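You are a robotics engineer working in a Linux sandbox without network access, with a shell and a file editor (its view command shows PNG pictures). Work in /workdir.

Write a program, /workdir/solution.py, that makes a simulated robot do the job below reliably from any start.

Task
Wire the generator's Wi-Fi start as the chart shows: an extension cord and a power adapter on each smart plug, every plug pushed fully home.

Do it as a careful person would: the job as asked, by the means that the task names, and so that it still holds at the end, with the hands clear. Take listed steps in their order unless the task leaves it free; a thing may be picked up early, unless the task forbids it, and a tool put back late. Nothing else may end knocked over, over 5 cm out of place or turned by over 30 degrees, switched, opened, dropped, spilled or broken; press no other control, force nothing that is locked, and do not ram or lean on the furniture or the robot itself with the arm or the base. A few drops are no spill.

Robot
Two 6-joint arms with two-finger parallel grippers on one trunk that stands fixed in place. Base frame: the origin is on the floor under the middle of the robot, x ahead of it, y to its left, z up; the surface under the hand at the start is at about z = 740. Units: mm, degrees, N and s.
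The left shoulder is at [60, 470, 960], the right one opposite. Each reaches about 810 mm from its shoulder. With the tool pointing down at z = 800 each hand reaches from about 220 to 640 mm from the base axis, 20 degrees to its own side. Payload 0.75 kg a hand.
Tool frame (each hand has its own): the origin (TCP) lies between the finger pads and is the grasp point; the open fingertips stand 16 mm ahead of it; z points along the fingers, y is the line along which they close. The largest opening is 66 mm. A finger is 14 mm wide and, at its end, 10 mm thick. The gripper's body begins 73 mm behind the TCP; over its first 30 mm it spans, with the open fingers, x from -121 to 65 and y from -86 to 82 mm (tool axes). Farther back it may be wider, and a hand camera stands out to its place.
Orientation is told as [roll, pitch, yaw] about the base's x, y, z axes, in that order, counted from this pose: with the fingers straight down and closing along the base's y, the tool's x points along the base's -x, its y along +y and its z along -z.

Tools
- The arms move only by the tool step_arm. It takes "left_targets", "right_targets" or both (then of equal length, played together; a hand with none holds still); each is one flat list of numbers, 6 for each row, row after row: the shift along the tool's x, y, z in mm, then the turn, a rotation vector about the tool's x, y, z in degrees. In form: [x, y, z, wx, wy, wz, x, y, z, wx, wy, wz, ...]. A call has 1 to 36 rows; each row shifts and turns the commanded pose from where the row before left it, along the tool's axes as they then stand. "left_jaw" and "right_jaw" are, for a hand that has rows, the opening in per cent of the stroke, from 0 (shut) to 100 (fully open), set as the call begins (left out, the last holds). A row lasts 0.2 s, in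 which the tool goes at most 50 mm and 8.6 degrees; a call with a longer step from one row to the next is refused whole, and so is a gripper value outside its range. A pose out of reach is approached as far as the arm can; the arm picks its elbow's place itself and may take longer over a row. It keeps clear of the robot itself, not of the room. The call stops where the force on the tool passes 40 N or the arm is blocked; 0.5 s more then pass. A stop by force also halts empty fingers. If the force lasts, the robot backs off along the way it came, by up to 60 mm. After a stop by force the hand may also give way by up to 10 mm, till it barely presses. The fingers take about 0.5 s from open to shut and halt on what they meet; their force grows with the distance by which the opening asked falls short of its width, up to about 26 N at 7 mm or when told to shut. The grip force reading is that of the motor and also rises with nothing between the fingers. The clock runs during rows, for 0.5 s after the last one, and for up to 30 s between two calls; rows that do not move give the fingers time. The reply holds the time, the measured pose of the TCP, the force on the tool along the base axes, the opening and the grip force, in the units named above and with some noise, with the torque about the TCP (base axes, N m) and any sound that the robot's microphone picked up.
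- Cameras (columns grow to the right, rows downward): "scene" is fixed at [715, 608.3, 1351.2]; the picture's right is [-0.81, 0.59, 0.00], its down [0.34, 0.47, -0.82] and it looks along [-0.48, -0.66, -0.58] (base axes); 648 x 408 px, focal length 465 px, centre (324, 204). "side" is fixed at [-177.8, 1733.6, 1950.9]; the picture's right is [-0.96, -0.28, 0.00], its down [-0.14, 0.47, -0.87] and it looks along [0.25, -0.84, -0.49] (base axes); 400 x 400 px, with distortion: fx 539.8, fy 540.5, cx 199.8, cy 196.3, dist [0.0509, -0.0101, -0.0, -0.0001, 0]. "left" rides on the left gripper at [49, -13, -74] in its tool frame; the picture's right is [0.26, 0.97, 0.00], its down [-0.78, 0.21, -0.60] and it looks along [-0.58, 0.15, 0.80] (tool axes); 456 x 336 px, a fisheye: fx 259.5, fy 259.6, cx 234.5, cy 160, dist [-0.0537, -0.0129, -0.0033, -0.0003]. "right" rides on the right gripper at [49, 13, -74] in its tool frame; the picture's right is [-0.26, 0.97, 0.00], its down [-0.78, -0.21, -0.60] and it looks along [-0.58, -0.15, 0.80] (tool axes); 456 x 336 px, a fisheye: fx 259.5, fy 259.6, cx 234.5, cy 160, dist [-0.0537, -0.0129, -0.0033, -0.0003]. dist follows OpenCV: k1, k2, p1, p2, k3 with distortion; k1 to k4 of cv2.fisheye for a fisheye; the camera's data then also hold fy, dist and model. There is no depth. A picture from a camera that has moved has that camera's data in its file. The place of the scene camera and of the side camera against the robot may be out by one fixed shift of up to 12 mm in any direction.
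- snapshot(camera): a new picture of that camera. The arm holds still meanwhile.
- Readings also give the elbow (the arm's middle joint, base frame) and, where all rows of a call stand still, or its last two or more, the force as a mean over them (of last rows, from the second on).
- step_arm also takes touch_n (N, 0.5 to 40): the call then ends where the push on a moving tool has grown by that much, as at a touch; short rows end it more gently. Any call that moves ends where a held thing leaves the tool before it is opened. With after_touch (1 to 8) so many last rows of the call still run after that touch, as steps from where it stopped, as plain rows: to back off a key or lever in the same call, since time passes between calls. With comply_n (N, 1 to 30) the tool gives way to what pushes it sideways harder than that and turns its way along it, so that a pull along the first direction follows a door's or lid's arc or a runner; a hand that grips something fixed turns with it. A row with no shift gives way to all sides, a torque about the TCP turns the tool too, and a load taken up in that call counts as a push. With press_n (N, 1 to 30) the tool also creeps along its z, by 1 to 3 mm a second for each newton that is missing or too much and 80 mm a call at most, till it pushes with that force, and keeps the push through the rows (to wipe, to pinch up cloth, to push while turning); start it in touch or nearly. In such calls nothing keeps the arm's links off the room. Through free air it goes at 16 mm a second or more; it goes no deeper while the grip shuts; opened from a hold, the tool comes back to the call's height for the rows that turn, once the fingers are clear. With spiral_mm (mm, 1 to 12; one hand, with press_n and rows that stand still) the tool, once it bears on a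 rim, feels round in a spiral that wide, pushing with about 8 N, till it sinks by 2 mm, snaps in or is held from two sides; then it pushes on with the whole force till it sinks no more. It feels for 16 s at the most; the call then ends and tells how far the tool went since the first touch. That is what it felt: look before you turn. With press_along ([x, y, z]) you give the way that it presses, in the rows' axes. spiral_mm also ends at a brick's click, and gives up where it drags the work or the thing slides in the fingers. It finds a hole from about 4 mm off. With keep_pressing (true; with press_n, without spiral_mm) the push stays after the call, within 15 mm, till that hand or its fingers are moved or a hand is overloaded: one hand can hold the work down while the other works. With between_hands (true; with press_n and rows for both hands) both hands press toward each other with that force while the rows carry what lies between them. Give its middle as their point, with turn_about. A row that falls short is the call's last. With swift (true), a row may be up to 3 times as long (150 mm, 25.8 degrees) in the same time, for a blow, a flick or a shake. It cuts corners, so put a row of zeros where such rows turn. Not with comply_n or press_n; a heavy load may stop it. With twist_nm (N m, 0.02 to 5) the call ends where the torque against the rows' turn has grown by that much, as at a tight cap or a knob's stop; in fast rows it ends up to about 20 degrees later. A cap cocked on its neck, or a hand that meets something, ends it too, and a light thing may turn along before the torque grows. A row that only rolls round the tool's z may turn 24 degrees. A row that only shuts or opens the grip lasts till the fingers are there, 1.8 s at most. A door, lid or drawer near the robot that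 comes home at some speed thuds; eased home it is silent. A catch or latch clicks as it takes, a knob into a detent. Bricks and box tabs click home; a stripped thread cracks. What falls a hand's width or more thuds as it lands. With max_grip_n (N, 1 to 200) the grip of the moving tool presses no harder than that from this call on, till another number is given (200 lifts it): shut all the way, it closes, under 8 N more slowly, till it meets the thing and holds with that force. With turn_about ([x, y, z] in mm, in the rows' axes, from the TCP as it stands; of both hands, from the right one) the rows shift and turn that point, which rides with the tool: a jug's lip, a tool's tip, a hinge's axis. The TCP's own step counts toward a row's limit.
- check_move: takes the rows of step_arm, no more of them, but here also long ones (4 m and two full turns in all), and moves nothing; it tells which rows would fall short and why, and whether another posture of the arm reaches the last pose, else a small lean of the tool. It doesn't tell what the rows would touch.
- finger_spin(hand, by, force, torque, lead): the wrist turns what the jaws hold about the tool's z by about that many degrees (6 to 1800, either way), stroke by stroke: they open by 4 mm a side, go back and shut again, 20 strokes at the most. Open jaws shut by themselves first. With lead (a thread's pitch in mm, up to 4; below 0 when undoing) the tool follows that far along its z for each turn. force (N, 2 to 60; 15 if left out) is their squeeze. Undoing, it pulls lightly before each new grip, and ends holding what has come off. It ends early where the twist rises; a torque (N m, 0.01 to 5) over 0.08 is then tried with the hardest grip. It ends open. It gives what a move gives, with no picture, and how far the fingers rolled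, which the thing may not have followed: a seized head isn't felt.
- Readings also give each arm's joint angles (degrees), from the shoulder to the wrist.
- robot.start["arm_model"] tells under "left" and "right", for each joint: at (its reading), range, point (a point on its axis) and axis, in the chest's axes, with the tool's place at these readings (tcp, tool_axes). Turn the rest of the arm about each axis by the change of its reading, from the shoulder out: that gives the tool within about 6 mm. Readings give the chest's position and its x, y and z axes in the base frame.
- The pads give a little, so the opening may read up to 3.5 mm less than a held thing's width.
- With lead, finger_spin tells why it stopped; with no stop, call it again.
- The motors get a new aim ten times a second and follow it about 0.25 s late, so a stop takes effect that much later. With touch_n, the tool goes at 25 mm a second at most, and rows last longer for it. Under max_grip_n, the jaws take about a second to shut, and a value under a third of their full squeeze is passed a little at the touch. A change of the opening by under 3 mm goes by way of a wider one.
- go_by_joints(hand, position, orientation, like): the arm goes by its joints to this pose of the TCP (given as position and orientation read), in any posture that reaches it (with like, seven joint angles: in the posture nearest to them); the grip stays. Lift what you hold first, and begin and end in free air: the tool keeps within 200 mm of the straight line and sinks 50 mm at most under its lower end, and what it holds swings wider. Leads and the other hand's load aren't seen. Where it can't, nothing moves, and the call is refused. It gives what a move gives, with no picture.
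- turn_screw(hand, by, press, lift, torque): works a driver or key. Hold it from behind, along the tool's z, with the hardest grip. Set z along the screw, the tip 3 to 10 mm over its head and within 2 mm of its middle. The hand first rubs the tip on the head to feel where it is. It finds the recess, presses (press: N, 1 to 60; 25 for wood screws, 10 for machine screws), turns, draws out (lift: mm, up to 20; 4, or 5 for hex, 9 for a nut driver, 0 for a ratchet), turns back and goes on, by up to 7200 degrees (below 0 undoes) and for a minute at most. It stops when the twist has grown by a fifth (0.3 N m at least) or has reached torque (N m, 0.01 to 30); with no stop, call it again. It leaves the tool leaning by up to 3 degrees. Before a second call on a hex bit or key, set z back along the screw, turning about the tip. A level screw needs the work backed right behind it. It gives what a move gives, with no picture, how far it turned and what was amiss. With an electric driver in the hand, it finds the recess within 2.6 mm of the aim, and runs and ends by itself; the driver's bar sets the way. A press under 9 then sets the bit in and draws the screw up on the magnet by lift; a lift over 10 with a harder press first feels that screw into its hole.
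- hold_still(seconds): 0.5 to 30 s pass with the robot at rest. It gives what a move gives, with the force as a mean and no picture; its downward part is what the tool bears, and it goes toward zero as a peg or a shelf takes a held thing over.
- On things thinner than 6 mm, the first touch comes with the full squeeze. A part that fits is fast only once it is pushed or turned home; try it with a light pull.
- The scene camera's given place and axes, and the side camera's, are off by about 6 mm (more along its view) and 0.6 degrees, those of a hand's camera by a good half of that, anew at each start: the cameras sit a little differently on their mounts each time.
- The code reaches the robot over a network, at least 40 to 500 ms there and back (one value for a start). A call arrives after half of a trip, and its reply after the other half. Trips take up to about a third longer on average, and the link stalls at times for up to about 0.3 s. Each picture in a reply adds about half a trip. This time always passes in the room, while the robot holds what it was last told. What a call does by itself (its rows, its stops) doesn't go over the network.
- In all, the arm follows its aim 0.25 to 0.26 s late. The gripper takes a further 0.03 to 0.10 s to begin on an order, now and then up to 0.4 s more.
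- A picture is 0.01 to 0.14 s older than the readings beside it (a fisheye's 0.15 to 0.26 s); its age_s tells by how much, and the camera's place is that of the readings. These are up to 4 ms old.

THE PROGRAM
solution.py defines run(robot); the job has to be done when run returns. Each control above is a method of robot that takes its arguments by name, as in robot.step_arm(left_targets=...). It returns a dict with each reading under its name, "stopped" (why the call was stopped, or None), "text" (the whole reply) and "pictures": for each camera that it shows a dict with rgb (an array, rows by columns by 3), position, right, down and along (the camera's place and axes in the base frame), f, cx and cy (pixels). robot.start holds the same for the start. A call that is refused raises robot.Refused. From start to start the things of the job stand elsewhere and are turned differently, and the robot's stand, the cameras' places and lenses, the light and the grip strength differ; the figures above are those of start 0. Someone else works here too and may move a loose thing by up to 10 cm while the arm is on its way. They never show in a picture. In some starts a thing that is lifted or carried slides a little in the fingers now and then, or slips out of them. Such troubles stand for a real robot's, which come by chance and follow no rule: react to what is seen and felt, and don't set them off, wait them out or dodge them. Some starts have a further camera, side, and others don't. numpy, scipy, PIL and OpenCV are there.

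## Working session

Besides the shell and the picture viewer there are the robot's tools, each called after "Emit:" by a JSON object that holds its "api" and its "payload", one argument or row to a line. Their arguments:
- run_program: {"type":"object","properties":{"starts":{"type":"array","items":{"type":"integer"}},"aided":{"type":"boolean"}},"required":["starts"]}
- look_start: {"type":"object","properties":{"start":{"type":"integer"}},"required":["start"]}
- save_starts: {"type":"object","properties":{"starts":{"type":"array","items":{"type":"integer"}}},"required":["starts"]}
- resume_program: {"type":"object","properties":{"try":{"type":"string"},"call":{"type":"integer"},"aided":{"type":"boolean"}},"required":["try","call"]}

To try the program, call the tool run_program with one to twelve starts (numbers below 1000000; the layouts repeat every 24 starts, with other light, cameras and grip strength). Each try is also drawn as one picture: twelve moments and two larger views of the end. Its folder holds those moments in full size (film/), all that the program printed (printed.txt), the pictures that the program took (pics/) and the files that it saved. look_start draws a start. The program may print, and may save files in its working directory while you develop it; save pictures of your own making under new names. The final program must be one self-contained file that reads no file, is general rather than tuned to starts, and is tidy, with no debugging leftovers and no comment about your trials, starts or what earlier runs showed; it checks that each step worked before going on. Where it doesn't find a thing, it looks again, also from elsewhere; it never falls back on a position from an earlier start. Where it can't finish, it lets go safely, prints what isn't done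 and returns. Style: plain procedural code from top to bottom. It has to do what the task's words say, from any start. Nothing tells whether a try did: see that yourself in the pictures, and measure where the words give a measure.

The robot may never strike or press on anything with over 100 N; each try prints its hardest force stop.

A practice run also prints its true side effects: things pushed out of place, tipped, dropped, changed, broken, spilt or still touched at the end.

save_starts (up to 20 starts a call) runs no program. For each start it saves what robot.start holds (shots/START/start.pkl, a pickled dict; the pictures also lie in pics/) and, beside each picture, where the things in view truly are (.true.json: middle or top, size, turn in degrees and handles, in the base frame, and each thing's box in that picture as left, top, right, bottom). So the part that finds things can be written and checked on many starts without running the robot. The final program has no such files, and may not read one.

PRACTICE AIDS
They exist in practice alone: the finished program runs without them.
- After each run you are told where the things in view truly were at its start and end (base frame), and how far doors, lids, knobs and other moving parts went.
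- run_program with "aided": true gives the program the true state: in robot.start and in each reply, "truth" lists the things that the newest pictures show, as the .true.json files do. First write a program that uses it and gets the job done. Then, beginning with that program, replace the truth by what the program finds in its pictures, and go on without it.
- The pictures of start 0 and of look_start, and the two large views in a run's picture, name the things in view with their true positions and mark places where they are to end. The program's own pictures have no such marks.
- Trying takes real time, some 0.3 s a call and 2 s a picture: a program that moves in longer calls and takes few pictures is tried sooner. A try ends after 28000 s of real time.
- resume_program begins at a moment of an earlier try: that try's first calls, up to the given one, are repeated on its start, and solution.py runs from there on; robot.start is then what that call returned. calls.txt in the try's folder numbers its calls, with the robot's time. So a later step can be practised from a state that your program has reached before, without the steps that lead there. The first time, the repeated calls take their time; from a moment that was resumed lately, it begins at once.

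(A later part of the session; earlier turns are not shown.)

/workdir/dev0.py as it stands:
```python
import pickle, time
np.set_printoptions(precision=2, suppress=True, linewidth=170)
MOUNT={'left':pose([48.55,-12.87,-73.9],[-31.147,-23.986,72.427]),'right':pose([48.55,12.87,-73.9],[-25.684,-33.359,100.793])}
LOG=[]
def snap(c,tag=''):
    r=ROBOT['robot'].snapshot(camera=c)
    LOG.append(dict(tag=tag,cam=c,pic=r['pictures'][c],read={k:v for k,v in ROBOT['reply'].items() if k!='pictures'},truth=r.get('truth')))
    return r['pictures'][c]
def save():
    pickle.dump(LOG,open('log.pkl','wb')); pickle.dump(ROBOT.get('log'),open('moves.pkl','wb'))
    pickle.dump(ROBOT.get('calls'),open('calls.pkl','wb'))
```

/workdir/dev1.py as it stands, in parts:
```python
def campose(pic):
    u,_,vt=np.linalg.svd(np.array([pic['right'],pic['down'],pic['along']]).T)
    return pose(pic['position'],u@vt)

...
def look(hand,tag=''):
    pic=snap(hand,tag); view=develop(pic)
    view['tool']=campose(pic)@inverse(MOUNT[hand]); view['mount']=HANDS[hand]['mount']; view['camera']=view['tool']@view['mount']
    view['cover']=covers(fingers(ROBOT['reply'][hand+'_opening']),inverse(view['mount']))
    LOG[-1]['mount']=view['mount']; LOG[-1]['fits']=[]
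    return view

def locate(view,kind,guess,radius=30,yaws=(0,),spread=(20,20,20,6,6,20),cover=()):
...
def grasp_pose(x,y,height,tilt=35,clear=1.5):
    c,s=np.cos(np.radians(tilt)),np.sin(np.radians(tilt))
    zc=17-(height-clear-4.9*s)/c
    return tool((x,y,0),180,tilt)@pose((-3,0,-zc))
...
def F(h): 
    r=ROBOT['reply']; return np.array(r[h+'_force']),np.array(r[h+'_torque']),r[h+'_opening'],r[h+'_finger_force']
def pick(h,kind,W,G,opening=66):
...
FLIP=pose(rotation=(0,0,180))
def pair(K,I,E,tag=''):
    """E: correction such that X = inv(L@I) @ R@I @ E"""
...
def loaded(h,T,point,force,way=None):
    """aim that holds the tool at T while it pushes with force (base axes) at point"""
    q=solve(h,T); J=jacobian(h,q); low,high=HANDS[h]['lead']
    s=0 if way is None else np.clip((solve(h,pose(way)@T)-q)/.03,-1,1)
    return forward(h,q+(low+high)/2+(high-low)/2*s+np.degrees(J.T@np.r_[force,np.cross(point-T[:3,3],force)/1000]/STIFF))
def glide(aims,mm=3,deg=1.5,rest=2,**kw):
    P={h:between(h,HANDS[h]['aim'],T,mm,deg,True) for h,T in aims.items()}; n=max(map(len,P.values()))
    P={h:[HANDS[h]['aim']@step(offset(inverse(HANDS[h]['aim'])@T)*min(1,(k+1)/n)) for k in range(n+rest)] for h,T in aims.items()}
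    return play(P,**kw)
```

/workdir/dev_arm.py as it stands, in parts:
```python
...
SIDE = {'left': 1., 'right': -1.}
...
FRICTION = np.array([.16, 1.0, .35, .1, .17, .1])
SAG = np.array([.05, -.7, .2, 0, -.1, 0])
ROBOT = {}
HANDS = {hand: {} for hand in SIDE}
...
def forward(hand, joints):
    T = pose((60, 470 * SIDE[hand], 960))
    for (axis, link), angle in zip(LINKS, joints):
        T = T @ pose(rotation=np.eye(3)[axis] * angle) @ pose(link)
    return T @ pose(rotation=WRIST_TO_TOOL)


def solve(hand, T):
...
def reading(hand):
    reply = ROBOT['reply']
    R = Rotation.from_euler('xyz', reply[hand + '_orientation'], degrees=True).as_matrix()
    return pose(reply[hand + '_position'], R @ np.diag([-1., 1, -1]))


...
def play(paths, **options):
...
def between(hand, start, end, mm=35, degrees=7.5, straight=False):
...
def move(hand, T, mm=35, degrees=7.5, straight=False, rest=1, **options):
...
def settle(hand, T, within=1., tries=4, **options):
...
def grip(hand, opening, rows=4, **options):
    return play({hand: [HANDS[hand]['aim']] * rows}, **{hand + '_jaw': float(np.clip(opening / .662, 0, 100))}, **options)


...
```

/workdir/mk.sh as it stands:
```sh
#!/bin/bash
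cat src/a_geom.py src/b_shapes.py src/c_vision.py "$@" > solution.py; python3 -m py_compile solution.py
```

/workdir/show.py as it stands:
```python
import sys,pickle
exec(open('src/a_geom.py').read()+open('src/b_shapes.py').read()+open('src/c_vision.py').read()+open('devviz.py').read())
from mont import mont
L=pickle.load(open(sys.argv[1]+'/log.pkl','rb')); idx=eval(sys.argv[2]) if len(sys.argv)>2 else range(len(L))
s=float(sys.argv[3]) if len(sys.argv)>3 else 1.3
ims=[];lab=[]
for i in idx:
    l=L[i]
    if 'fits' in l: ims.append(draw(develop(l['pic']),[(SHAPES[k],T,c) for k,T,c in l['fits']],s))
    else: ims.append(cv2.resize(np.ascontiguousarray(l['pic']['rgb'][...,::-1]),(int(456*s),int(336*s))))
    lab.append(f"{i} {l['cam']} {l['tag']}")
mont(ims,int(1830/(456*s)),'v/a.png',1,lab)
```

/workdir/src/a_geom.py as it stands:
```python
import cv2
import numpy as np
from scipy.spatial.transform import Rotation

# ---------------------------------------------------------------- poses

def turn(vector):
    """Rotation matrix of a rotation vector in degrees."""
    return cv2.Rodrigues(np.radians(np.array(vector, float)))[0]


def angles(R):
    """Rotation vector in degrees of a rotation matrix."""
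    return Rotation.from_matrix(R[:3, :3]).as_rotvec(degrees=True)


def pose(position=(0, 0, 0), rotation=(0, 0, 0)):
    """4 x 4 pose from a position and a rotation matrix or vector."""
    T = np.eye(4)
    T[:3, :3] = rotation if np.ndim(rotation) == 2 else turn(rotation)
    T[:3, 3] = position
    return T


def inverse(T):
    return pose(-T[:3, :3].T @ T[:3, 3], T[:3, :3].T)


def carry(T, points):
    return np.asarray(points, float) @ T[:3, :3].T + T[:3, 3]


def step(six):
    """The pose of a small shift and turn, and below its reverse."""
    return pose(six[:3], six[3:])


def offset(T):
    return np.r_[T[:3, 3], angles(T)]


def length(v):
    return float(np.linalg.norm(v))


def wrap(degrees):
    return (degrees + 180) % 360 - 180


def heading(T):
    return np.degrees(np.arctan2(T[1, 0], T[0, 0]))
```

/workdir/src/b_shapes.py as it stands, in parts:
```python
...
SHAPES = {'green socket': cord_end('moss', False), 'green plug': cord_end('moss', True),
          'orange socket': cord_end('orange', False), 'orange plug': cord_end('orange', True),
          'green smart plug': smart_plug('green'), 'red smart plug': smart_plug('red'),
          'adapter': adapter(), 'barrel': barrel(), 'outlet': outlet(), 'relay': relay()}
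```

Emit:
{"api": "run_program", "payload": {
  "starts": [1,2],
  "aided": true
}}

```text
start 1: the program ran to its end; ended at 138 s after 89 calls; force stops 0; side effects: none; picture: runs/019_start1/film.png
truly, at the start (base frame, mm): short orange extension cord middle [447.0, 188.0, 744.0]; short orange cord socket middle [376.0, 49.0, 750.0], turned 171.0 degrees; short orange cord plug middle [434.0, 32.0, 750.0], turned 171.0 degrees; short green extension cord middle [377.0, 364.0, 745.0]; short green cord socket middle [342.0, 216.0, 750.0], turned 178.0 degrees; short green cord plug middle [402.0, 206.0, 750.0], turned 178.0 degrees; adapter lead middle [625.0, -274.0, 753.0]; power adapter middle [479.0, -191.0, 755.0], turned 36.0 degrees; barrel plug middle [530.0, -151.0, 746.0], turned 36.0 degrees; adapter lead middle [437.0, -318.0, 743.0]; power adapter middle [337.0, -174.0, 755.0], turned 24.0 degrees; barrel plug middle [394.0, -146.0, 746.0], turned 24.0 degrees; green taped smart plug middle [442.0, -55.0, 755.0], turned 176.0 degrees; red taped smart plug middle [529.0, -1.0, 755.0], turned 177.0 degrees
truly, at the end (base frame, mm): short orange extension cord middle [447.0, 188.0, 744.0]; short orange cord socket middle [376.0, 49.0, 750.0], turned 171.0 degrees; short orange cord plug middle [434.0, 32.0, 750.0], turned 171.0 degrees; short green extension cord middle [377.0, 364.0, 745.0]; short green cord socket middle [342.0, 216.0, 750.0], turned 178.0 degrees; short green cord plug middle [402.0, 206.0, 750.0], turned 178.0 degrees; adapter lead middle [625.0, -274.0, 753.0]; power adapter middle [479.0, -191.0, 755.0], turned 36.0 degrees; barrel plug middle [530.0, -151.0, 746.0], turned 36.0 degrees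; adapter lead middle [437.0, -318.0, 743.0]; power adapter middle [337.0, -174.0, 755.0], turned 24.0 degrees; barrel plug middle [394.0, -146.0, 746.0], turned 24.0 degrees; green taped smart plug middle [442.0, -55.0, 755.0], turned 176.0 degrees; red taped smart plug middle [529.0, -1.0, 755.0], turned 177.0 degrees; wiring chart middle [763.0, -27.0, 873.0], turned -71.0 degrees
[ 43.73  36.16  -0.94  43.25  37.22 102.59]
1 first [-0.49 -0.71 -0.05] [-1.97 -0.03 -0.25] rms [0.88 0.98 0.85] go mean [ 0.49 -0.11  0.47] sd [0.79 0.34 0.59] trim [-0.01  0.48 -0.5   0.17 -0.03 -0.14]
2 first [-0.36 -1.73  0.75] [0.37 1.23 0.32] rms [0.4  0.86 0.45] go mean [-0.11 -0.24 -0.17] sd [0.75 0.52 0.41] trim [-0.04  0.34 -0.13  0.39 -0.14 -0.33]
5 first [-0.64 -0.55  1.51] [0.82 1.08 0.53] rms [0.56 0.52 0.36] go mean [ 0.07 -0.04  0.19] sd [0.31 0.81 0.37] trim [ 0.08  0.25  0.    0.14 -0.27  0.05]
[   2.75   17.29   33.93   81.55   49.79 -130.87]
1 first [-1.55  1.07  3.18] [0.39 0.98 0.16] rms [0.62 0.76 0.62] go mean [-0.13 -0.01 -0.51] sd [0.28 0.14 0.43] trim [-0.19  0.33 -0.03 -0.3  -0.31 -0.18]
2 first [-0.51  1.86  2.79] [-0.71  1.83  0.92] rms [0.76 0.36 0.6 ] go mean [-0.06 -0.04 -0.19] sd [0.24 0.1  0.46] trim [-0.27  0.51 -0.26 -0.43 -0.12 -0.05]
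5 first [0.6  1.9  3.37] [-1.42  0.33  0.31] rms [0.62 0.76 0.36] go mean [-0.19 -0.07 -0.19] sd [0.34 0.35 0.34] trim [-0.32  0.43 -0.12 -0.46 -0.1  -0.13]

start 2: the program ran to its end; ended at 148 s after 89 calls; force stops 0; side effects: none; picture: runs/019_start2/film.png
truly, at the start (base frame, mm): short orange extension cord middle [518.0, 210.0, 744.0]; short orange cord socket middle [453.0, 93.0, 750.0], turned 140.0 degrees; short orange cord plug middle [494.0, 49.0, 750.0], turned 140.0 degrees; short green extension cord middle [289.0, 232.0, 745.0]; short green cord socket middle [294.0, 80.0, 750.0], turned -167.0 degrees; short green cord plug middle [355.0, 86.0, 750.0], turned -167.0 degrees; adapter lead middle [451.0, -388.0, 743.0]; power adapter middle [461.0, -213.0, 755.0], turned -14.0 degrees; barrel plug middle [524.0, -226.0, 746.0], turned -14.0 degrees; adapter lead middle [315.0, -476.0, 743.0]; power adapter middle [320.0, -301.0, 755.0], turned -12.0 degrees; barrel plug middle [383.0, -312.0, 746.0], turned -12.0 degrees; green taped smart plug middle [410.0, -43.0, 755.0], turned -164.0 degrees; red taped smart plug middle [530.0, -61.0, 755.0], turned -170.0 degrees
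truly, at the end (base frame, mm): short orange extension cord middle [518.0, 210.0, 744.0]; short orange cord socket middle [453.0, 93.0, 750.0], turned 140.0 degrees; short orange cord plug middle [494.0, 49.0, 750.0], turned 140.0 degrees; short green extension cord middle [289.0, 232.0, 745.0]; short green cord socket middle [294.0, 80.0, 750.0], turned -167.0 degrees; short green cord plug middle [355.0, 86.0, 750.0], turned -167.0 degrees; adapter lead middle [451.0, -388.0, 743.0]; power adapter middle [461.0, -213.0, 755.0], turned -14.0 degrees; barrel plug middle [524.0, -226.0, 746.0], turned -14.0 degrees; adapter lead middle [315.0, -476.0, 743.0]; power adapter middle [320.0, -301.0, 755.0], turned -12.0 degrees; barrel plug middle [383.0, -312.0, 746.0], turned -12.0 degrees; red taped smart plug middle [530.0, -61.0, 755.0], turned -170.0 degrees; green taped smart plug middle [410.0, -43.0, 755.0], turned -164.0 degrees; wiring chart middle [747.0, -88.0, 873.0], turned -75.0 degrees
[ 43.73  36.16  -0.94  43.25  37.22 102.59]
1 first [-1.79 -2.01 -2.25] [ 1.03 -0.53  0.65] rms [1.2  0.7  1.36] go mean [0.89 0.07 0.97] sd [0.33 0.5  0.79] trim [-0.07  0.02 -0.44  0.3   0.2  -0.17]
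2 first [-0.06 -1.13 -1.25] [-1.53 -1.67 -1.78] rms [1.04 0.37 1.43] go mean [ 0.37 -0.3   0.07] sd [0.52 0.44 0.99] trim [ 0.04  0.06 -0.19  0.75 -0.15 -0.35]
5 first [ 0.26 -2.75 -1.09] [-1.58  0.18 -0.77] rms [0.46 0.45 0.82] go mean [ 0.37 -0.27  0.37] sd [0.68 0.47 0.79] trim [ 0.03  0.2  -0.4   0.5  -0.02 -0.09]
[   2.75   17.29   33.93   81.55   49.79 -130.87]
1 first [-0.05  0.17  1.08] [-1.41 -0.42 -1.44] rms [1.09 0.62 1.08] go mean [-0.13  0.1  -0.17] sd [0.37 0.15 0.33] trim [ 0.11  0.23 -0.11  0.24 -0.38 -0.4 ]
2 first [-0.31  0.26  0.99] [-2.01  0.73  0.62] rms [0.58 0.47 0.74] go mean [ 0.   -0.09 -0.24] sd [0.17 0.15 0.32] trim [ 0.11  0.2  -0.27 -0.05 -0.37  0.14]
5 first [-0.8   0.1   2.27] [-0.02 -0.27 -0.09] rms [0.8  0.61 0.55] go mean [-0.21 -0.03 -0.2 ] sd [0.26 0.17 0.56] trim [-0.05  0.32 -0.19 -0.23 -0.19  0.11]
```

```bash
cd /workdir; python3 - <<'EOF'
s=open('dev1.py').read()
s=s.replace("view['tool']=campose(pic)@inverse(MOUNT[hand])","view['tool']=reading(hand)")
s+='''
def run_up(h,T,way,trim):
    q=solve(h,T); dq=solve(h,pose(way)@T)-q; s=np.sign(dq); back=s*np.maximum(np.abs(dq)*6,.3)
    a=forward(h,q+SAG+trim-back-s*FRICTION)
    P=between(h,HANDS[h]['aim'],a,12,3,True)+[a]+[forward(h,q+SAG+trim+s*FRICTION-back*t) for t in (1,.75,.5,.3,.15,0,0)]
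    play({h:P}); return solve(h,reading(h))-q
def brace(h):
    return loaded(h,reading(h),np.zeros(3),np.zeros(3))
'''
open('dev1.py','w').write(s)
EOF
cat > e15.py <<'EOF'
def run(robot):
    ROBOT.update(robot=robot,reply=robot.start)
    H,I=pickle.load(open('/workdir/runs/014_start0/state.pkl','rb')); HANDS.update(H)
    K={'left':'orange socket','right':'green smart plug'}; E=np.eye(4)
    glide({'left':brace('left')})
    X,E=pair(K,I,E,'a')
    at=lambda g,y=0,z=0:reading('left')@I['left']@pose((g,y,z))@FLIP@inverse(E)@inverse(I['right'])
    now=lambda:offset(inverse(reading('left')@I['left'])@reading('right')@I['right']@E@FLIP)
    trim=np.zeros(6)
    for k in range(10):
        way=-(reading('left')@I['left'])[:3,0]
        trim-=(.9 if k==0 else .6)*run_up('right',at(18.5 if k==0 else 16.7),way,trim)
        X,E=pair(K,I,E,'run'); n=now()
        if length(n[1:3])<1.1:
            d=at(11.5)[:3,3]-reading('right')[:3,3]
            A=HANDS['right']['aim']; play({'right':[pose(d*t)@A for t in (.2,.4,.6,.8,1,1)]}); print('   in?',now(),F('right')[0])
            if now()[0]<13.8: break
    t0={h:reading(h) for h in SIDE}; W=reading('left')@I['left']; a=W[:3,0]
    for f in (3,6,9,12,15,18,21,24):
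        TR=W@pose((now()[0]-1,0,0))@FLIP@inverse(E)@inverse(I['right'])
        glide({'left':loaded('left',t0['left'],W[:3,3],a*f),'right':loaded('right',TR,W[:3,3],-a*f,-a)},mm=2)
        print(f,F('left')[0],F('right')[0],[reading(h)[:3,3]-t0[h][:3,3] for h in SIDE])
        X,E=pair(K,I,E,'f%d'%f)
        if 'snap' in ROBOT['reply']['text']: print({k:v for k,v in ROBOT['reply'].items() if not k.startswith(('left','right','text'))}); break
    glide({'left':brace('left'),'right':brace('right')}); X,E=pair(K,I,E,'end')
    save();pickle.dump((HANDS,I,E),open('state.pkl','wb'))
EOF
./mk.sh dev_arm.py dev0.py dev1.py e15.py
```

```text
(no output)
```

Emit:
{"api": "resume_program", "payload": {
  "try": "014_start0",
  "call": 46
}}

```text
start 0: the program ran to its end; ended at 76 s after 31 calls; force stops 0; side effects: rig orange cord socket is still touched; rig start is still touched; picture: runs/020_start0/film.png
truly, at the start (base frame, mm): short orange extension cord middle [344.0, 224.0, 749.0]; short orange cord socket middle [392.0, 80.0, 750.0], turned -149.0 degrees; short orange cord plug middle [452.0, 105.0, 751.0], turned -149.0 degrees; short green extension cord middle [305.0, 222.0, 748.0]; short green cord socket middle [265.0, 74.0, 750.0], turned 175.0 degrees; short green cord plug middle [314.0, 63.0, 753.0], turned 172.0 degrees; adapter lead middle [453.0, -323.0, 743.0]; power adapter middle [432.0, -165.0, 755.0], turned 17.0 degrees; barrel plug middle [493.0, -144.0, 746.0], turned 17.0 degrees; adapter lead middle [246.0, -427.0, 742.0]; power adapter middle [286.0, -256.0, 755.0], turned -24.0 degrees; barrel plug middle [345.0, -279.0, 746.0], turned -24.0 degrees; green taped smart plug middle [419.0, -11.0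, 755.0], turned 168.0 degrees; red taped smart plug middle [520.0, -49.0, 755.0], turned -172.0 degrees; wiring chart middle [710.0, -22.0, 873.0], turned -95.0 degrees
truly, at the end (base frame, mm): short orange extension cord middle [419.0, 171.0, 766.0]; short orange cord socket middle [397.0, 24.0, 809.0], turned 179.0 degrees; short orange cord plug middle [487.0, 21.0, 753.0], turned -166.0 degrees; short green extension cord middle [378.0, 183.0, 759.0]; short green cord socket middle [268.0, 70.0, 750.0], turned 145.0 degrees; short green cord plug middle [331.0, 36.0, 778.0], turned 152.0 degrees; adapter lead middle [453.0, -323.0, 743.0]; power adapter middle [432.0, -165.0, 755.0], turned 17.0 degrees; barrel plug middle [493.0, -144.0, 746.0], turned 17.0 degrees; adapter lead middle [246.0, -427.0, 742.0]; power adapter middle [286.0, -256.0, 755.0], turned -24.0 degrees; barrel plug middle [345.0, -279.0, 746.0], turned -24.0 degrees; green taped smart plug middle [391.0, -13.0, 808.0], turned 179.0 degrees; red taped smart plug middle [520.0, -49.0, 755.0], turned -172.0 degrees; wiring chart middle [710.0, -22.0, 873.0], turned -95.0 degrees
a X [23.86 -3.98 -4.76 -0.95 -1.68  3.59] E [ 0.38  3.77 -4.02] m 0.85 F [ 1.2  0.  -2.4]
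run X [19.72  1.03 -0.38  0.22 -0.3   0.18] E [ 0.99  3.95 -3.89] m 0.85 F [-3.4 -2.4 -0.5]
   in? [11.75  0.38 -0.01  0.14 -0.4   0.04] [-2.3 -2.2  0.9]
3 [-1.4  5.8 -1.5] [-1.8 -5.3  0.9] [array([-0.4,  0.5,  0.3]), array([-0.7,  2. ,  0.3])]
f3 X [10.73  0.14 -0.27  0.39  0.01  0.55] E [ 0.38  3.93 -4.2 ] m 0.83 F [-1.8 -5.3  0.9]
6 [-0.5  8.4 -1.5] [-3.9 -9.5  1.4] [array([-0.1,  0.4,  0.3]), array([-0.1,  3.1,  0.1])]
f6 X [ 9.46  0.14 -0.44  0.53 -0.12  0.26] E [ 0.45  4.29 -4.23] m 0.82 F [-3.9 -9.5  1.4]
9 [-1.4 11.8 -1.8] [ -2.8 -11.7   1. ] [array([-1.5, -0.7,  0.2]), array([-1.7,  5.7, -0.3])]
f9 X [ 5.54  0.16 -0.4   0.59 -0.08  0.44] E [ 0.71  4.04 -4.16] m 0.00 F [ -2.8 -11.7   1. ]
12 [ 1.4 14.9 -1.7] [ -3.8 -16.8   2.8] [array([-0.4, -0.5,  0.3]), array([-0.9,  7. ,  0. ])]
f12 X [ 4.79  0.18 -0.43  0.44 -0.29  0.62] E [ 0.29  3.87 -4.27] m 0.00 F [ -3.8 -16.8   2.8]
15 [-2.6 20.  -0.3] [ -1.7 -20.4   1. ] [array([0.5, 0. , 0.1]), array([0. , 8.3, 0.1])]
f15 X [ 4.15  0.14 -0.31  0.79 -0.56  0.07] E [ 0.18  3.79 -4.51] m 0.00 F [ -1.7 -20.4   1. ]
18 [-1.1 23.2 -1.9] [ -3.8 -24.4   3.1] [array([0.2, 0.1, 0.1]), array([-0.1,  9. ,  0.1])]
f18 X [ 3.5   0.18 -0.24  1.14 -0.64  0.11] E [ 0.28  3.85 -4.54] m 0.00 F [ -3.8 -24.4   3.1]
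   TEXT ['heard: snap']
21 [-1.2 25.7 -1.5] [ -3.3 -27.7   3.1] [array([-1.3, -1.6,  0.5]), array([-1.6, 11.5,  0.5])]
f21 X [-0.34  0.14 -0.25  1.19 -0.16  0.02] E [ 0.06  3.84 -4.69] m 0.00 F [ -3.3 -27.7   3.1]
{'stopped': None, 'time': 71.9, 'chest position': [-0.1, -0.1, 960.0], 'chest axes': [[1.0, 0.0, 0.0], [0.0, 1.0, 0.0], [0.0, 0.0, 1.0]], 'heard': 'snap', 'pictures': {}}
end X [-0.27  0.13 -0.27  1.27 -0.16  0.03] E [ 0.21  3.99 -4.39] m 0.00 F [ 1.8 -0.3  0.1]
```

```bash
cd /workdir; tail -4 runs/020_start0/calls.txt; cat >> dev1.py <<'EOF'
def joined(*parts):
    return {'solids':[(carry(T,v),m) for S,T in parts for v,m in S['solids']],'marks':[(carry(T,v),m) for S,T in parts for v,m in S['marks']]}
def bare(S): return {'solids':[s for s in S['solids'] if len(s[0])>4],'marks':S['marks']}
def mate(K,I,E,gap=15.2):
    glide({'left':brace('left')})
    at=lambda g,y=0,z=0:reading('left')@I['left']@pose((g,y,z))@FLIP@inverse(E)@inverse(I['right'])
    now=lambda:offset(inverse(reading('left')@I['left'])@reading('right')@I['right']@E@FLIP)
    move('right',at(28),straight=True,mm=20); X,E=pair(K,I,E,'a')
    trim=np.zeros(6)
    for k in range(10):
        way=-(reading('left')@I['left'])[:3,0]
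        trim-=(.9 if k==0 else .6)*run_up('right',at(18.5 if k==0 else 16.7),way,trim)
        X,E=pair(K,I,E,'run'); n=now()
        if length(n[1:3])<1.1:
            d=at(11.5)[:3,3]-reading('right')[:3,3]
            A=HANDS['right']['aim']; play({'right':[pose(d*t)@A for t in (.2,.4,.6,.8,1,1)]}); print('   in?',now(),F('right')[0])
            if now()[0]<13.8: break
    t0={h:reading(h) for h in SIDE}; W=reading('left')@I['left']; a=W[:3,0]
    for f in (6,12,15,18,21,24,27):
        TR=W@pose((now()[0]-1,0,0))@FLIP@inverse(E)@inverse(I['right'])
        glide({'left':loaded('left',t0['left'],W[:3,3],a*f),'right':loaded('right',TR,W[:3,3],-a*f,-a)},mm=2)
        print(f,now(),F('left')[0],F('right')[0])
        if 'snap' in ROBOT['reply']['text']: break
    glide({'left':brace('left'),'right':brace('right')}); X,E=pair(K,I,E,'end')
    return E
EOF
cat > e16.py <<'EOF'
def run(robot):
    ROBOT.update(robot=robot,reply=robot.start); ROBOT['loud']=1
    H,I,E=pickle.load(open('/workdir/runs/020_start0/state.pkl','rb')); HANDS.update(H)
    grip('right',66.2); T=reading('right'); move('right',T@pose((0,0,-50)),straight=True,mm=10)
    FAR=pose((37.1,0,0))
    SHAPES['os']=joined((SHAPES['orange socket'],inverse(FAR)),(bare(SHAPES['green smart plug']),inverse(FAR)@FLIP))
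    I['left']=I['left']@FAR
    v=look('left'); I['left']=locate(v,'os',v['tool']@I['left'],0,spread=(1,1,1,5,5,5))['in']
    move('left',pose((0,120,0))@reading('left'),straight=True,mm=25)
    v=look('left'); I['left']=locate(v,'os',v['tool']@I['left'],0,spread=(1,1,1,5,5,5))['in']
    I['right']=pick('right','adapter',pose((427.7,-149.6,755),(0,0,106.8)),grasp_pose(-21,0,15),66.2)
    ROBOT['loud']=0
    M=pose((400,-15,815),(0,0,-90))
    move('right',M@pose((90,0,0))@FLIP@inverse(I['right'])); settle('left',M@inverse(I['left']),2,2)
    K={'left':'os','right':'adapter'}
    E=mate(K,I,E)
    LOG[-1]['shapes']=SHAPES
    save();pickle.dump((HANDS,I,E),open('state.pkl','wb'))
EOF
sed -i "s/^s=float/for l in L: SHAPES.update(l.get('shapes',{}))\ns=float/" show.py
./mk.sh dev_arm.py dev0.py dev1.py e16.py
```

```text
74 72.1 s snapshot
75 75.5 s step_arm
76 75.5 s snapshot
77 75.6 s snapshot
```

Emit:
{"api": "resume_program", "payload": {
  "try": "020_start0",
  "call": 75
}}

```text
start 0: the program ran to its end; ended at 135 s after 49 calls; force stops 0; side effects: rig orange cord socket is still touched; rig lead adapter is still touched; rig orange cord is still touched; picture: runs/021_start0/film.png
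truly, at the start (base frame, mm): short orange extension cord middle [344.0, 224.0, 749.0]; short orange cord socket middle [392.0, 80.0, 750.0], turned -149.0 degrees; short orange cord plug middle [452.0, 105.0, 751.0], turned -149.0 degrees; short green extension cord middle [305.0, 222.0, 748.0]; short green cord socket middle [265.0, 74.0, 750.0], turned 175.0 degrees; short green cord plug middle [314.0, 63.0, 753.0], turned 172.0 degrees; adapter lead middle [453.0, -323.0, 743.0]; power adapter middle [432.0, -165.0, 755.0], turned 17.0 degrees; barrel plug middle [493.0, -144.0, 746.0], turned 17.0 degrees; adapter lead middle [246.0, -427.0, 742.0]; power adapter middle [286.0, -256.0, 755.0], turned -24.0 degrees; barrel plug middle [345.0, -279.0, 746.0], turned -24.0 degrees; green taped smart plug middle [419.0, -11.0, 755.0], turned 168.0 degrees; red taped smart plug middle [520.0, -49.0, 755.0], turned -172.0 degrees; wiring chart middle [710.0, -22.0, 873.0], turned -95.0 degrees
truly, at the end (base frame, mm): short orange extension cord middle [438.0, 174.0, 820.0]; short orange cord socket middle [393.0, 40.0, 825.0], turned 179.0 degrees; short orange cord plug middle [457.0, 21.0, 758.0], turned 175.0 degrees; short green extension cord middle [405.0, 197.0, 815.0]; short green cord socket middle [274.0, 125.0, 756.0], turned 126.0 degrees; short green cord plug middle [308.0, 74.0, 830.0], turned 133.0 degrees; adapter lead middle [418.0, -229.0, 769.0]; power adapter middle [393.0, -31.0, 812.0], turned 0.0 degrees; barrel plug middle [493.0, -144.0, 746.0], turned 17.0 degrees; adapter lead middle [246.0, -427.0, 742.0]; power adapter middle [286.0, -256.0, 755.0], turned -24.0 degrees; barrel plug middle [345.0, -279.0, 746.0], turned -24.0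 degrees; green taped smart plug middle [388.0, 11.0, 802.0], turned 180.0 degrees; red taped smart plug middle [520.0, -49.0, 755.0], turned -172.0 degrees; wiring chart middle [710.0, -22.0, 873.0], turned -95.0 degrees
  fit os m 0.92 sh 0.71 d [-0.23  0.18 -0.16  1.11 -0.26  0.16]
  fit os m 0.89 sh 0.71 d [ 0.   -0.01 -0.04 -0.04 -0.03  0.03]
  fit adapter m 0.95 sh 1.00 d [ 0.02 -5.67  2.8  -0.81 -1.01 -2.44]
  fit adapter m 0.96 sh 1.00 d [-1.58  0.49 -1.12  0.24  0.68  0.09]
  fit adapter m 0.95 sh 0.93 d [-0.44  0.23  0.08  0.06  0.11  0.02]
at [ 1.65  0.29 -0.01 -0.04  0.27 -0.23] (array([-1.7, -1.4,  8.5]), array([ 0.17, -0.16,  0.04]), 65.2, 0.1)
  fit adapter m 0.90 sh 0.83 d [ 0.02  0.11 -0.49 -0.31 -0.38 -0.16]
shut (array([-2.4, -1.4,  4.9]), array([ 0.02, -0.21, -0.1 ]), 55.5, 25.7)
up (array([ 4.1,  2. , -3.2]), array([ 0.04, -0.04,  0.  ]), 55.5, 26.1)
  fit adapter m 0.96 sh 0.76 d [-1.05 -0.06 -1.29 -0.15 -0.1   0.18]
a X [27.12 -0.69 -1.96 -0.32  1.85 -0.74] E [ 1.78  4.65 -3.59] m 0.00 F [-2.8 -2.   0.3]
run X [20.1   1.06 -3.83 -0.22  0.03 -0.38] E [ 1.25  4.13 -4.19] m 0.00 F [-3.  -3.  -0.8]
run X [16.38 -0.51 -0.75 -0.11 -0.68  0.13] E [ 1.06  4.12 -3.64] m 0.00 F [-4.  -2.   0.4]
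   in? [14.11  0.05 -0.36  0.13 -0.88 -0.  ] [-3.3 -3.3 -0.4]
run X [16.61  0.53 -0.85  0.05 -0.67 -0.06] E [ 1.67  4.12 -4.47] m 0.00 F [-3.  -2.4 -0.1]
   in? [13.15 -0.28 -1.45  0.12 -0.87 -0.21] [-3.2 -5.5  0.3]
6 [13.07  0.2  -1.26 -0.04 -0.97  0.07] [-1.9 10.1 -3.2] [ -3.2 -10.8   2.5]
12 [13.1  -0.11 -1.27  0.3  -0.57 -0.12] [-2.2 16.3 -1.8] [ -1.3 -16.7   0.8]
15 [12.79  0.17 -1.73  0.06 -0.56 -0.24] [ 0.  19.3 -1.6] [ -0.7 -18.8   2.4]
18 [11.66  0.5  -1.44  0.15 -0.36 -0.08] [-1.7 21.5 -3.2] [ -2.4 -20.4   2.8]
21 [ 4.75  0.72 -1.12 -0.09 -0.35  0.23] [-0.7 18.6 -1.2] [ -3.2 -19.9   1. ]
24 [-10.46   1.06   0.94   0.25   0.44   0.91] [-0.7 20.2 -3.2] [ -4.2 -22.4   2.7]
27 [-32.85   0.79  -0.11   0.02   0.94   0.98] [-1.9 19.9 -3.5] [ -4.4 -21.    1.8]
end X [-33.54   2.13  -0.21   1.12  -0.09   2.56] E [ 1.86  2.62 -4.02] m 0.00 F [ 0.  -1.6  0.6]
```

```bash
cd /workdir && ls && cat mk.sh && wc -l src/*.py dev*.py && cat src/a_geom.py src/b_shapes.py
```

```text
__pycache__
an1.py
an2.py
an3.py
an4.py
an5.py
ba.py
base0.py
box0.py
col.py
crop.py
dev0.py
dev1.py
dev_arm.py
devviz.py
e1.py
e10.py
e11.py
e12.py
e13.py
e14.py
e15.py
e16.py
e2.py
e3.py
e4.py
e5.py
e6.py
e7.py
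e8.py
e9.py
fing0.py
fing1.py
joint.py
joint0.pkl
joint1.pkl
joint2.py
kin.py
lib0.py
mk.sh
mont.py
mot0.py
parts1.py
pics
runs
shapes0.py
shots
show.py
solution.py
src
start0
stat.py
t1.py
up.py
v
#!/bin/bash
cat src/a_geom.py src/b_shapes.py src/c_vision.py "$@" > solution.py; python3 -m py_compile solution.py
   52 src/a_geom.py
  106 src/b_shapes.py
  230 src/c_vision.py
   11 dev0.py
  134 dev1.py
  135 dev_arm.py
   24 devviz.py
  692 total
import cv2
import numpy as np
from scipy.spatial.transform import Rotation

# ---------------------------------------------------------------- poses

def turn(vector):
    """Rotation matrix of a rotation vector in degrees."""
    return cv2.Rodrigues(np.radians(np.array(vector, float)))[0]


def angles(R):
    """Rotation vector in degrees of a rotation matrix."""
    return Rotation.from_matrix(R[:3, :3]).as_rotvec(degrees=True)


def pose(position=(0, 0, 0), rotation=(0, 0, 0)):
    """4 x 4 pose from a position and a rotation matrix or vector."""
    T = np.eye(4)
    T[:3, :3] = rotation if np.ndim(rotation) == 2 else turn(rotation)
    T[:3, 3] = position
    return T


def inverse(T):
    return pose(-T[:3, :3].T @ T[:3, 3], T[:3, :3].T)


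def carry(T, points):
    return np.asarray(points, float) @ T[:3, :3].T + T[:3, 3]


def step(six):
    """The pose of a small shift and turn, and below its reverse."""
    return pose(six[:3], six[3:])


def offset(T):
    return np.r_[T[:3, 3], angles(T)]


def length(v):
    return float(np.linalg.norm(v))


def wrap(degrees):
    return (degrees + 180) % 360 - 180


def heading(T):
    return np.degrees(np.arctan2(T[1, 0], T[0, 0]))



# ---------------------------------------------------------------- the things, in mm
# A shape is a set of convex solids and flat marks. A connector's x axis points the way it is pushed in
# (a socket's: the way it faces) from the middle of its mating face. A box's z axis points out of its sockets.

def corners(wide, high, radius):
    """Outline of a rectangle with rounded corners, from its half sizes."""
    arc = np.radians(np.linspace(0, 90, 5))
    return np.array([(sx * (wide - radius) + radius * np.cos(a), sy * (high - radius) + radius * np.sin(a))
                     for k, (sx, sy) in enumerate([(1, 1), (-1, 1), (-1, -1), (1, -1)]) for a in arc + k * np.pi / 2])


def loft(*sections):
    """A solid through cross sections (x, half width, half height, corner radius)."""
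    return np.array([(x, y, z) for x, *size in sections for y, z in corners(*size)])


def block(low, high, radius):
    """A box with rounded edges."""
    middle, half = np.add(low, high) / 2, np.subtract(high, low) / 2
    return middle + loft(*[(way * (half[0] - radius + radius * np.sin(a)), half[1] - cut, half[2] - cut, radius - cut)
                           for way in (-1, 1) for a in np.radians([0, 30, 60, 85])
                           for cut in [radius * (1 - np.cos(a))]])


def rod(*sections):
    return loft(*[(x, radius, radius, radius - .01) for x, radius in sections])


def patch(x0, x1, y0, y1, z):
    return np.array([(x0, y0, z), (x1, y0, z), (x1, y1, z), (x0, y1, z)], float)


def plate(y, *size):
    return np.c_[corners(*size) + (0, y), np.zeros(20)]


def slots(x, way):
    return [(np.array([(x, y - 1.3, -3.9), (x, y + 1.3, -3.9), (x, y + 1.3, 3.9), (x, y - 1.3, 3.9)])[::way], 'hole')
            for y in (-6.35, 6.35)]


BLADES = [(patch(0, 15.2, y - .8, y + .8, 3.15), 'white') for y in (-6.35, 6.35)]
SOCKET_GAP = 31.1


def cord_end(mix, prongs):
    body = loft((0, 12.2, 9.65, 4.3), (-1.1, 13.3, 10.75, 5.4), (-19.7, 13.25, 10.15, 4.8), (-31.1, 9.7, 8.1, 5.45))
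    tail = loft((-31.1, 9.85, 8.7, 5.45), (-51.4, 6, 6, 5.99))
    return {'solids': [(body, mix), (tail, mix), (rod((-50, 4), (-60, 5)), None)] + (BLADES if prongs else []),
            'marks': [] if prongs else slots(0, 1)}


def smart_plug(mix):
    body = np.vstack([block((-37.1, -25.8, -15.5), (0, 19.8, 15.85), 2.85),
                      block((-37.1, -23.8, -13.9), (0, 35.95, 9.8), 2.85)])
    return {'solids': [(body, 'white')] + BLADES,
            'marks': [(patch(-34, -3.25, -19.45, 10.2, 15.95), mix)] + slots(-37.1, -1)}


def adapter():
    return {'solids': [(block((-35.9, -27.7, -15), (0, 27.7, 15), 2.4), 'black'),
                       (rod((-35.9, 3.5), (-47, 2.5)), None)] + BLADES, 'marks': []}


def barrel():
    body = loft((0, 5.5, 5.5, 2), (-.85, 6.3, 6.3, 2.8), (-25, 6.3, 6.3, 2.8), (-25.85, 5.5, 5.5, 2))
    return {'solids': [(body, 'black'), (rod((-25.85, 3.7), (-37, 2)), 'black'),
                       (rod((0, 1.4), (7.3, 1.4), (8.5, .4)), 'white'), (rod((-36, 1.6), (-43, 2)), None)], 'marks': []}


def labels(x):
    """START lies toward a box's -y, STOP toward its +y."""
    return [(patch(x, x + 16.85, y - 21.95, y + 21.95, .1), mix)
            for y, mix in ((-SOCKET_GAP, 'green'), (SOCKET_GAP, 'red'))]


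def outlet():
    marks = labels(-40.45)
    for y in (-SOCKET_GAP, SOCKET_GAP):
        marks += [(patch(-3.9, 3.9, y + side - 1.35, y + side + 1.35, 0), 'hole') for side in (-6.35, 6.35)]
        marks += [(plate(y, 16.05, 18.55, 11.65), 'bright')]
    return {'solids': [(block((-44.75, -61.85, -38.2), (28.8, 61.85, .1), 1.1), 'white')], 'marks': marks}


def relay():
    holes = [(plate(y, 3.07, 3.07, 3.06), 'hole') for y in (-SOCKET_GAP, SOCKET_GAP)]
    return {'solids': [(block((-47.5, -62.25, -37.45), (26.95, 62.25, 0), 4.85), 'white')],
            'marks': labels(-39.45) + holes}


def fingers(opening):
    """The two fingers in the tool's axes. Only their tips are matched; the rest just hides things."""
    tip = [(-1.87, .1, 17.02), (8.17, .1, 17.02), (7.62, 2.09, 18.13)]
    waist = [(16, 18.3, -22), (-6.5, 11.35, -22), (-15.7, 3.85, -22), (11.85, 4.9, -22)]
    base = [(-26.3, 6.75, -52), (14, 7.75, -45), (19.7, 26, -40), (-10, 20, -52)]
    root = [(x, y, z) for x, z in ((24, -40), (31, -52), (25, -75), (-20, -75), (-22, -52)) for y in (7, 32)]
    return {'solids': [(np.add(points, (0, opening / 2, 0)) * (1, side, 1), mix) for side in (1, -1)
                       for points, mix in ((tip + waist, 'black'), (waist + base, None), (root, None))], 'marks': []}


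SHAPES = {'green socket': cord_end('moss', False), 'green plug': cord_end('moss', True),
          'orange socket': cord_end('orange', False), 'orange plug': cord_end('orange', True),
          'green smart plug': smart_plug('green'), 'red smart plug': smart_plug('red'),
          'adapter': adapter(), 'barrel': barrel(), 'outlet': outlet(), 'relay': relay()}
```

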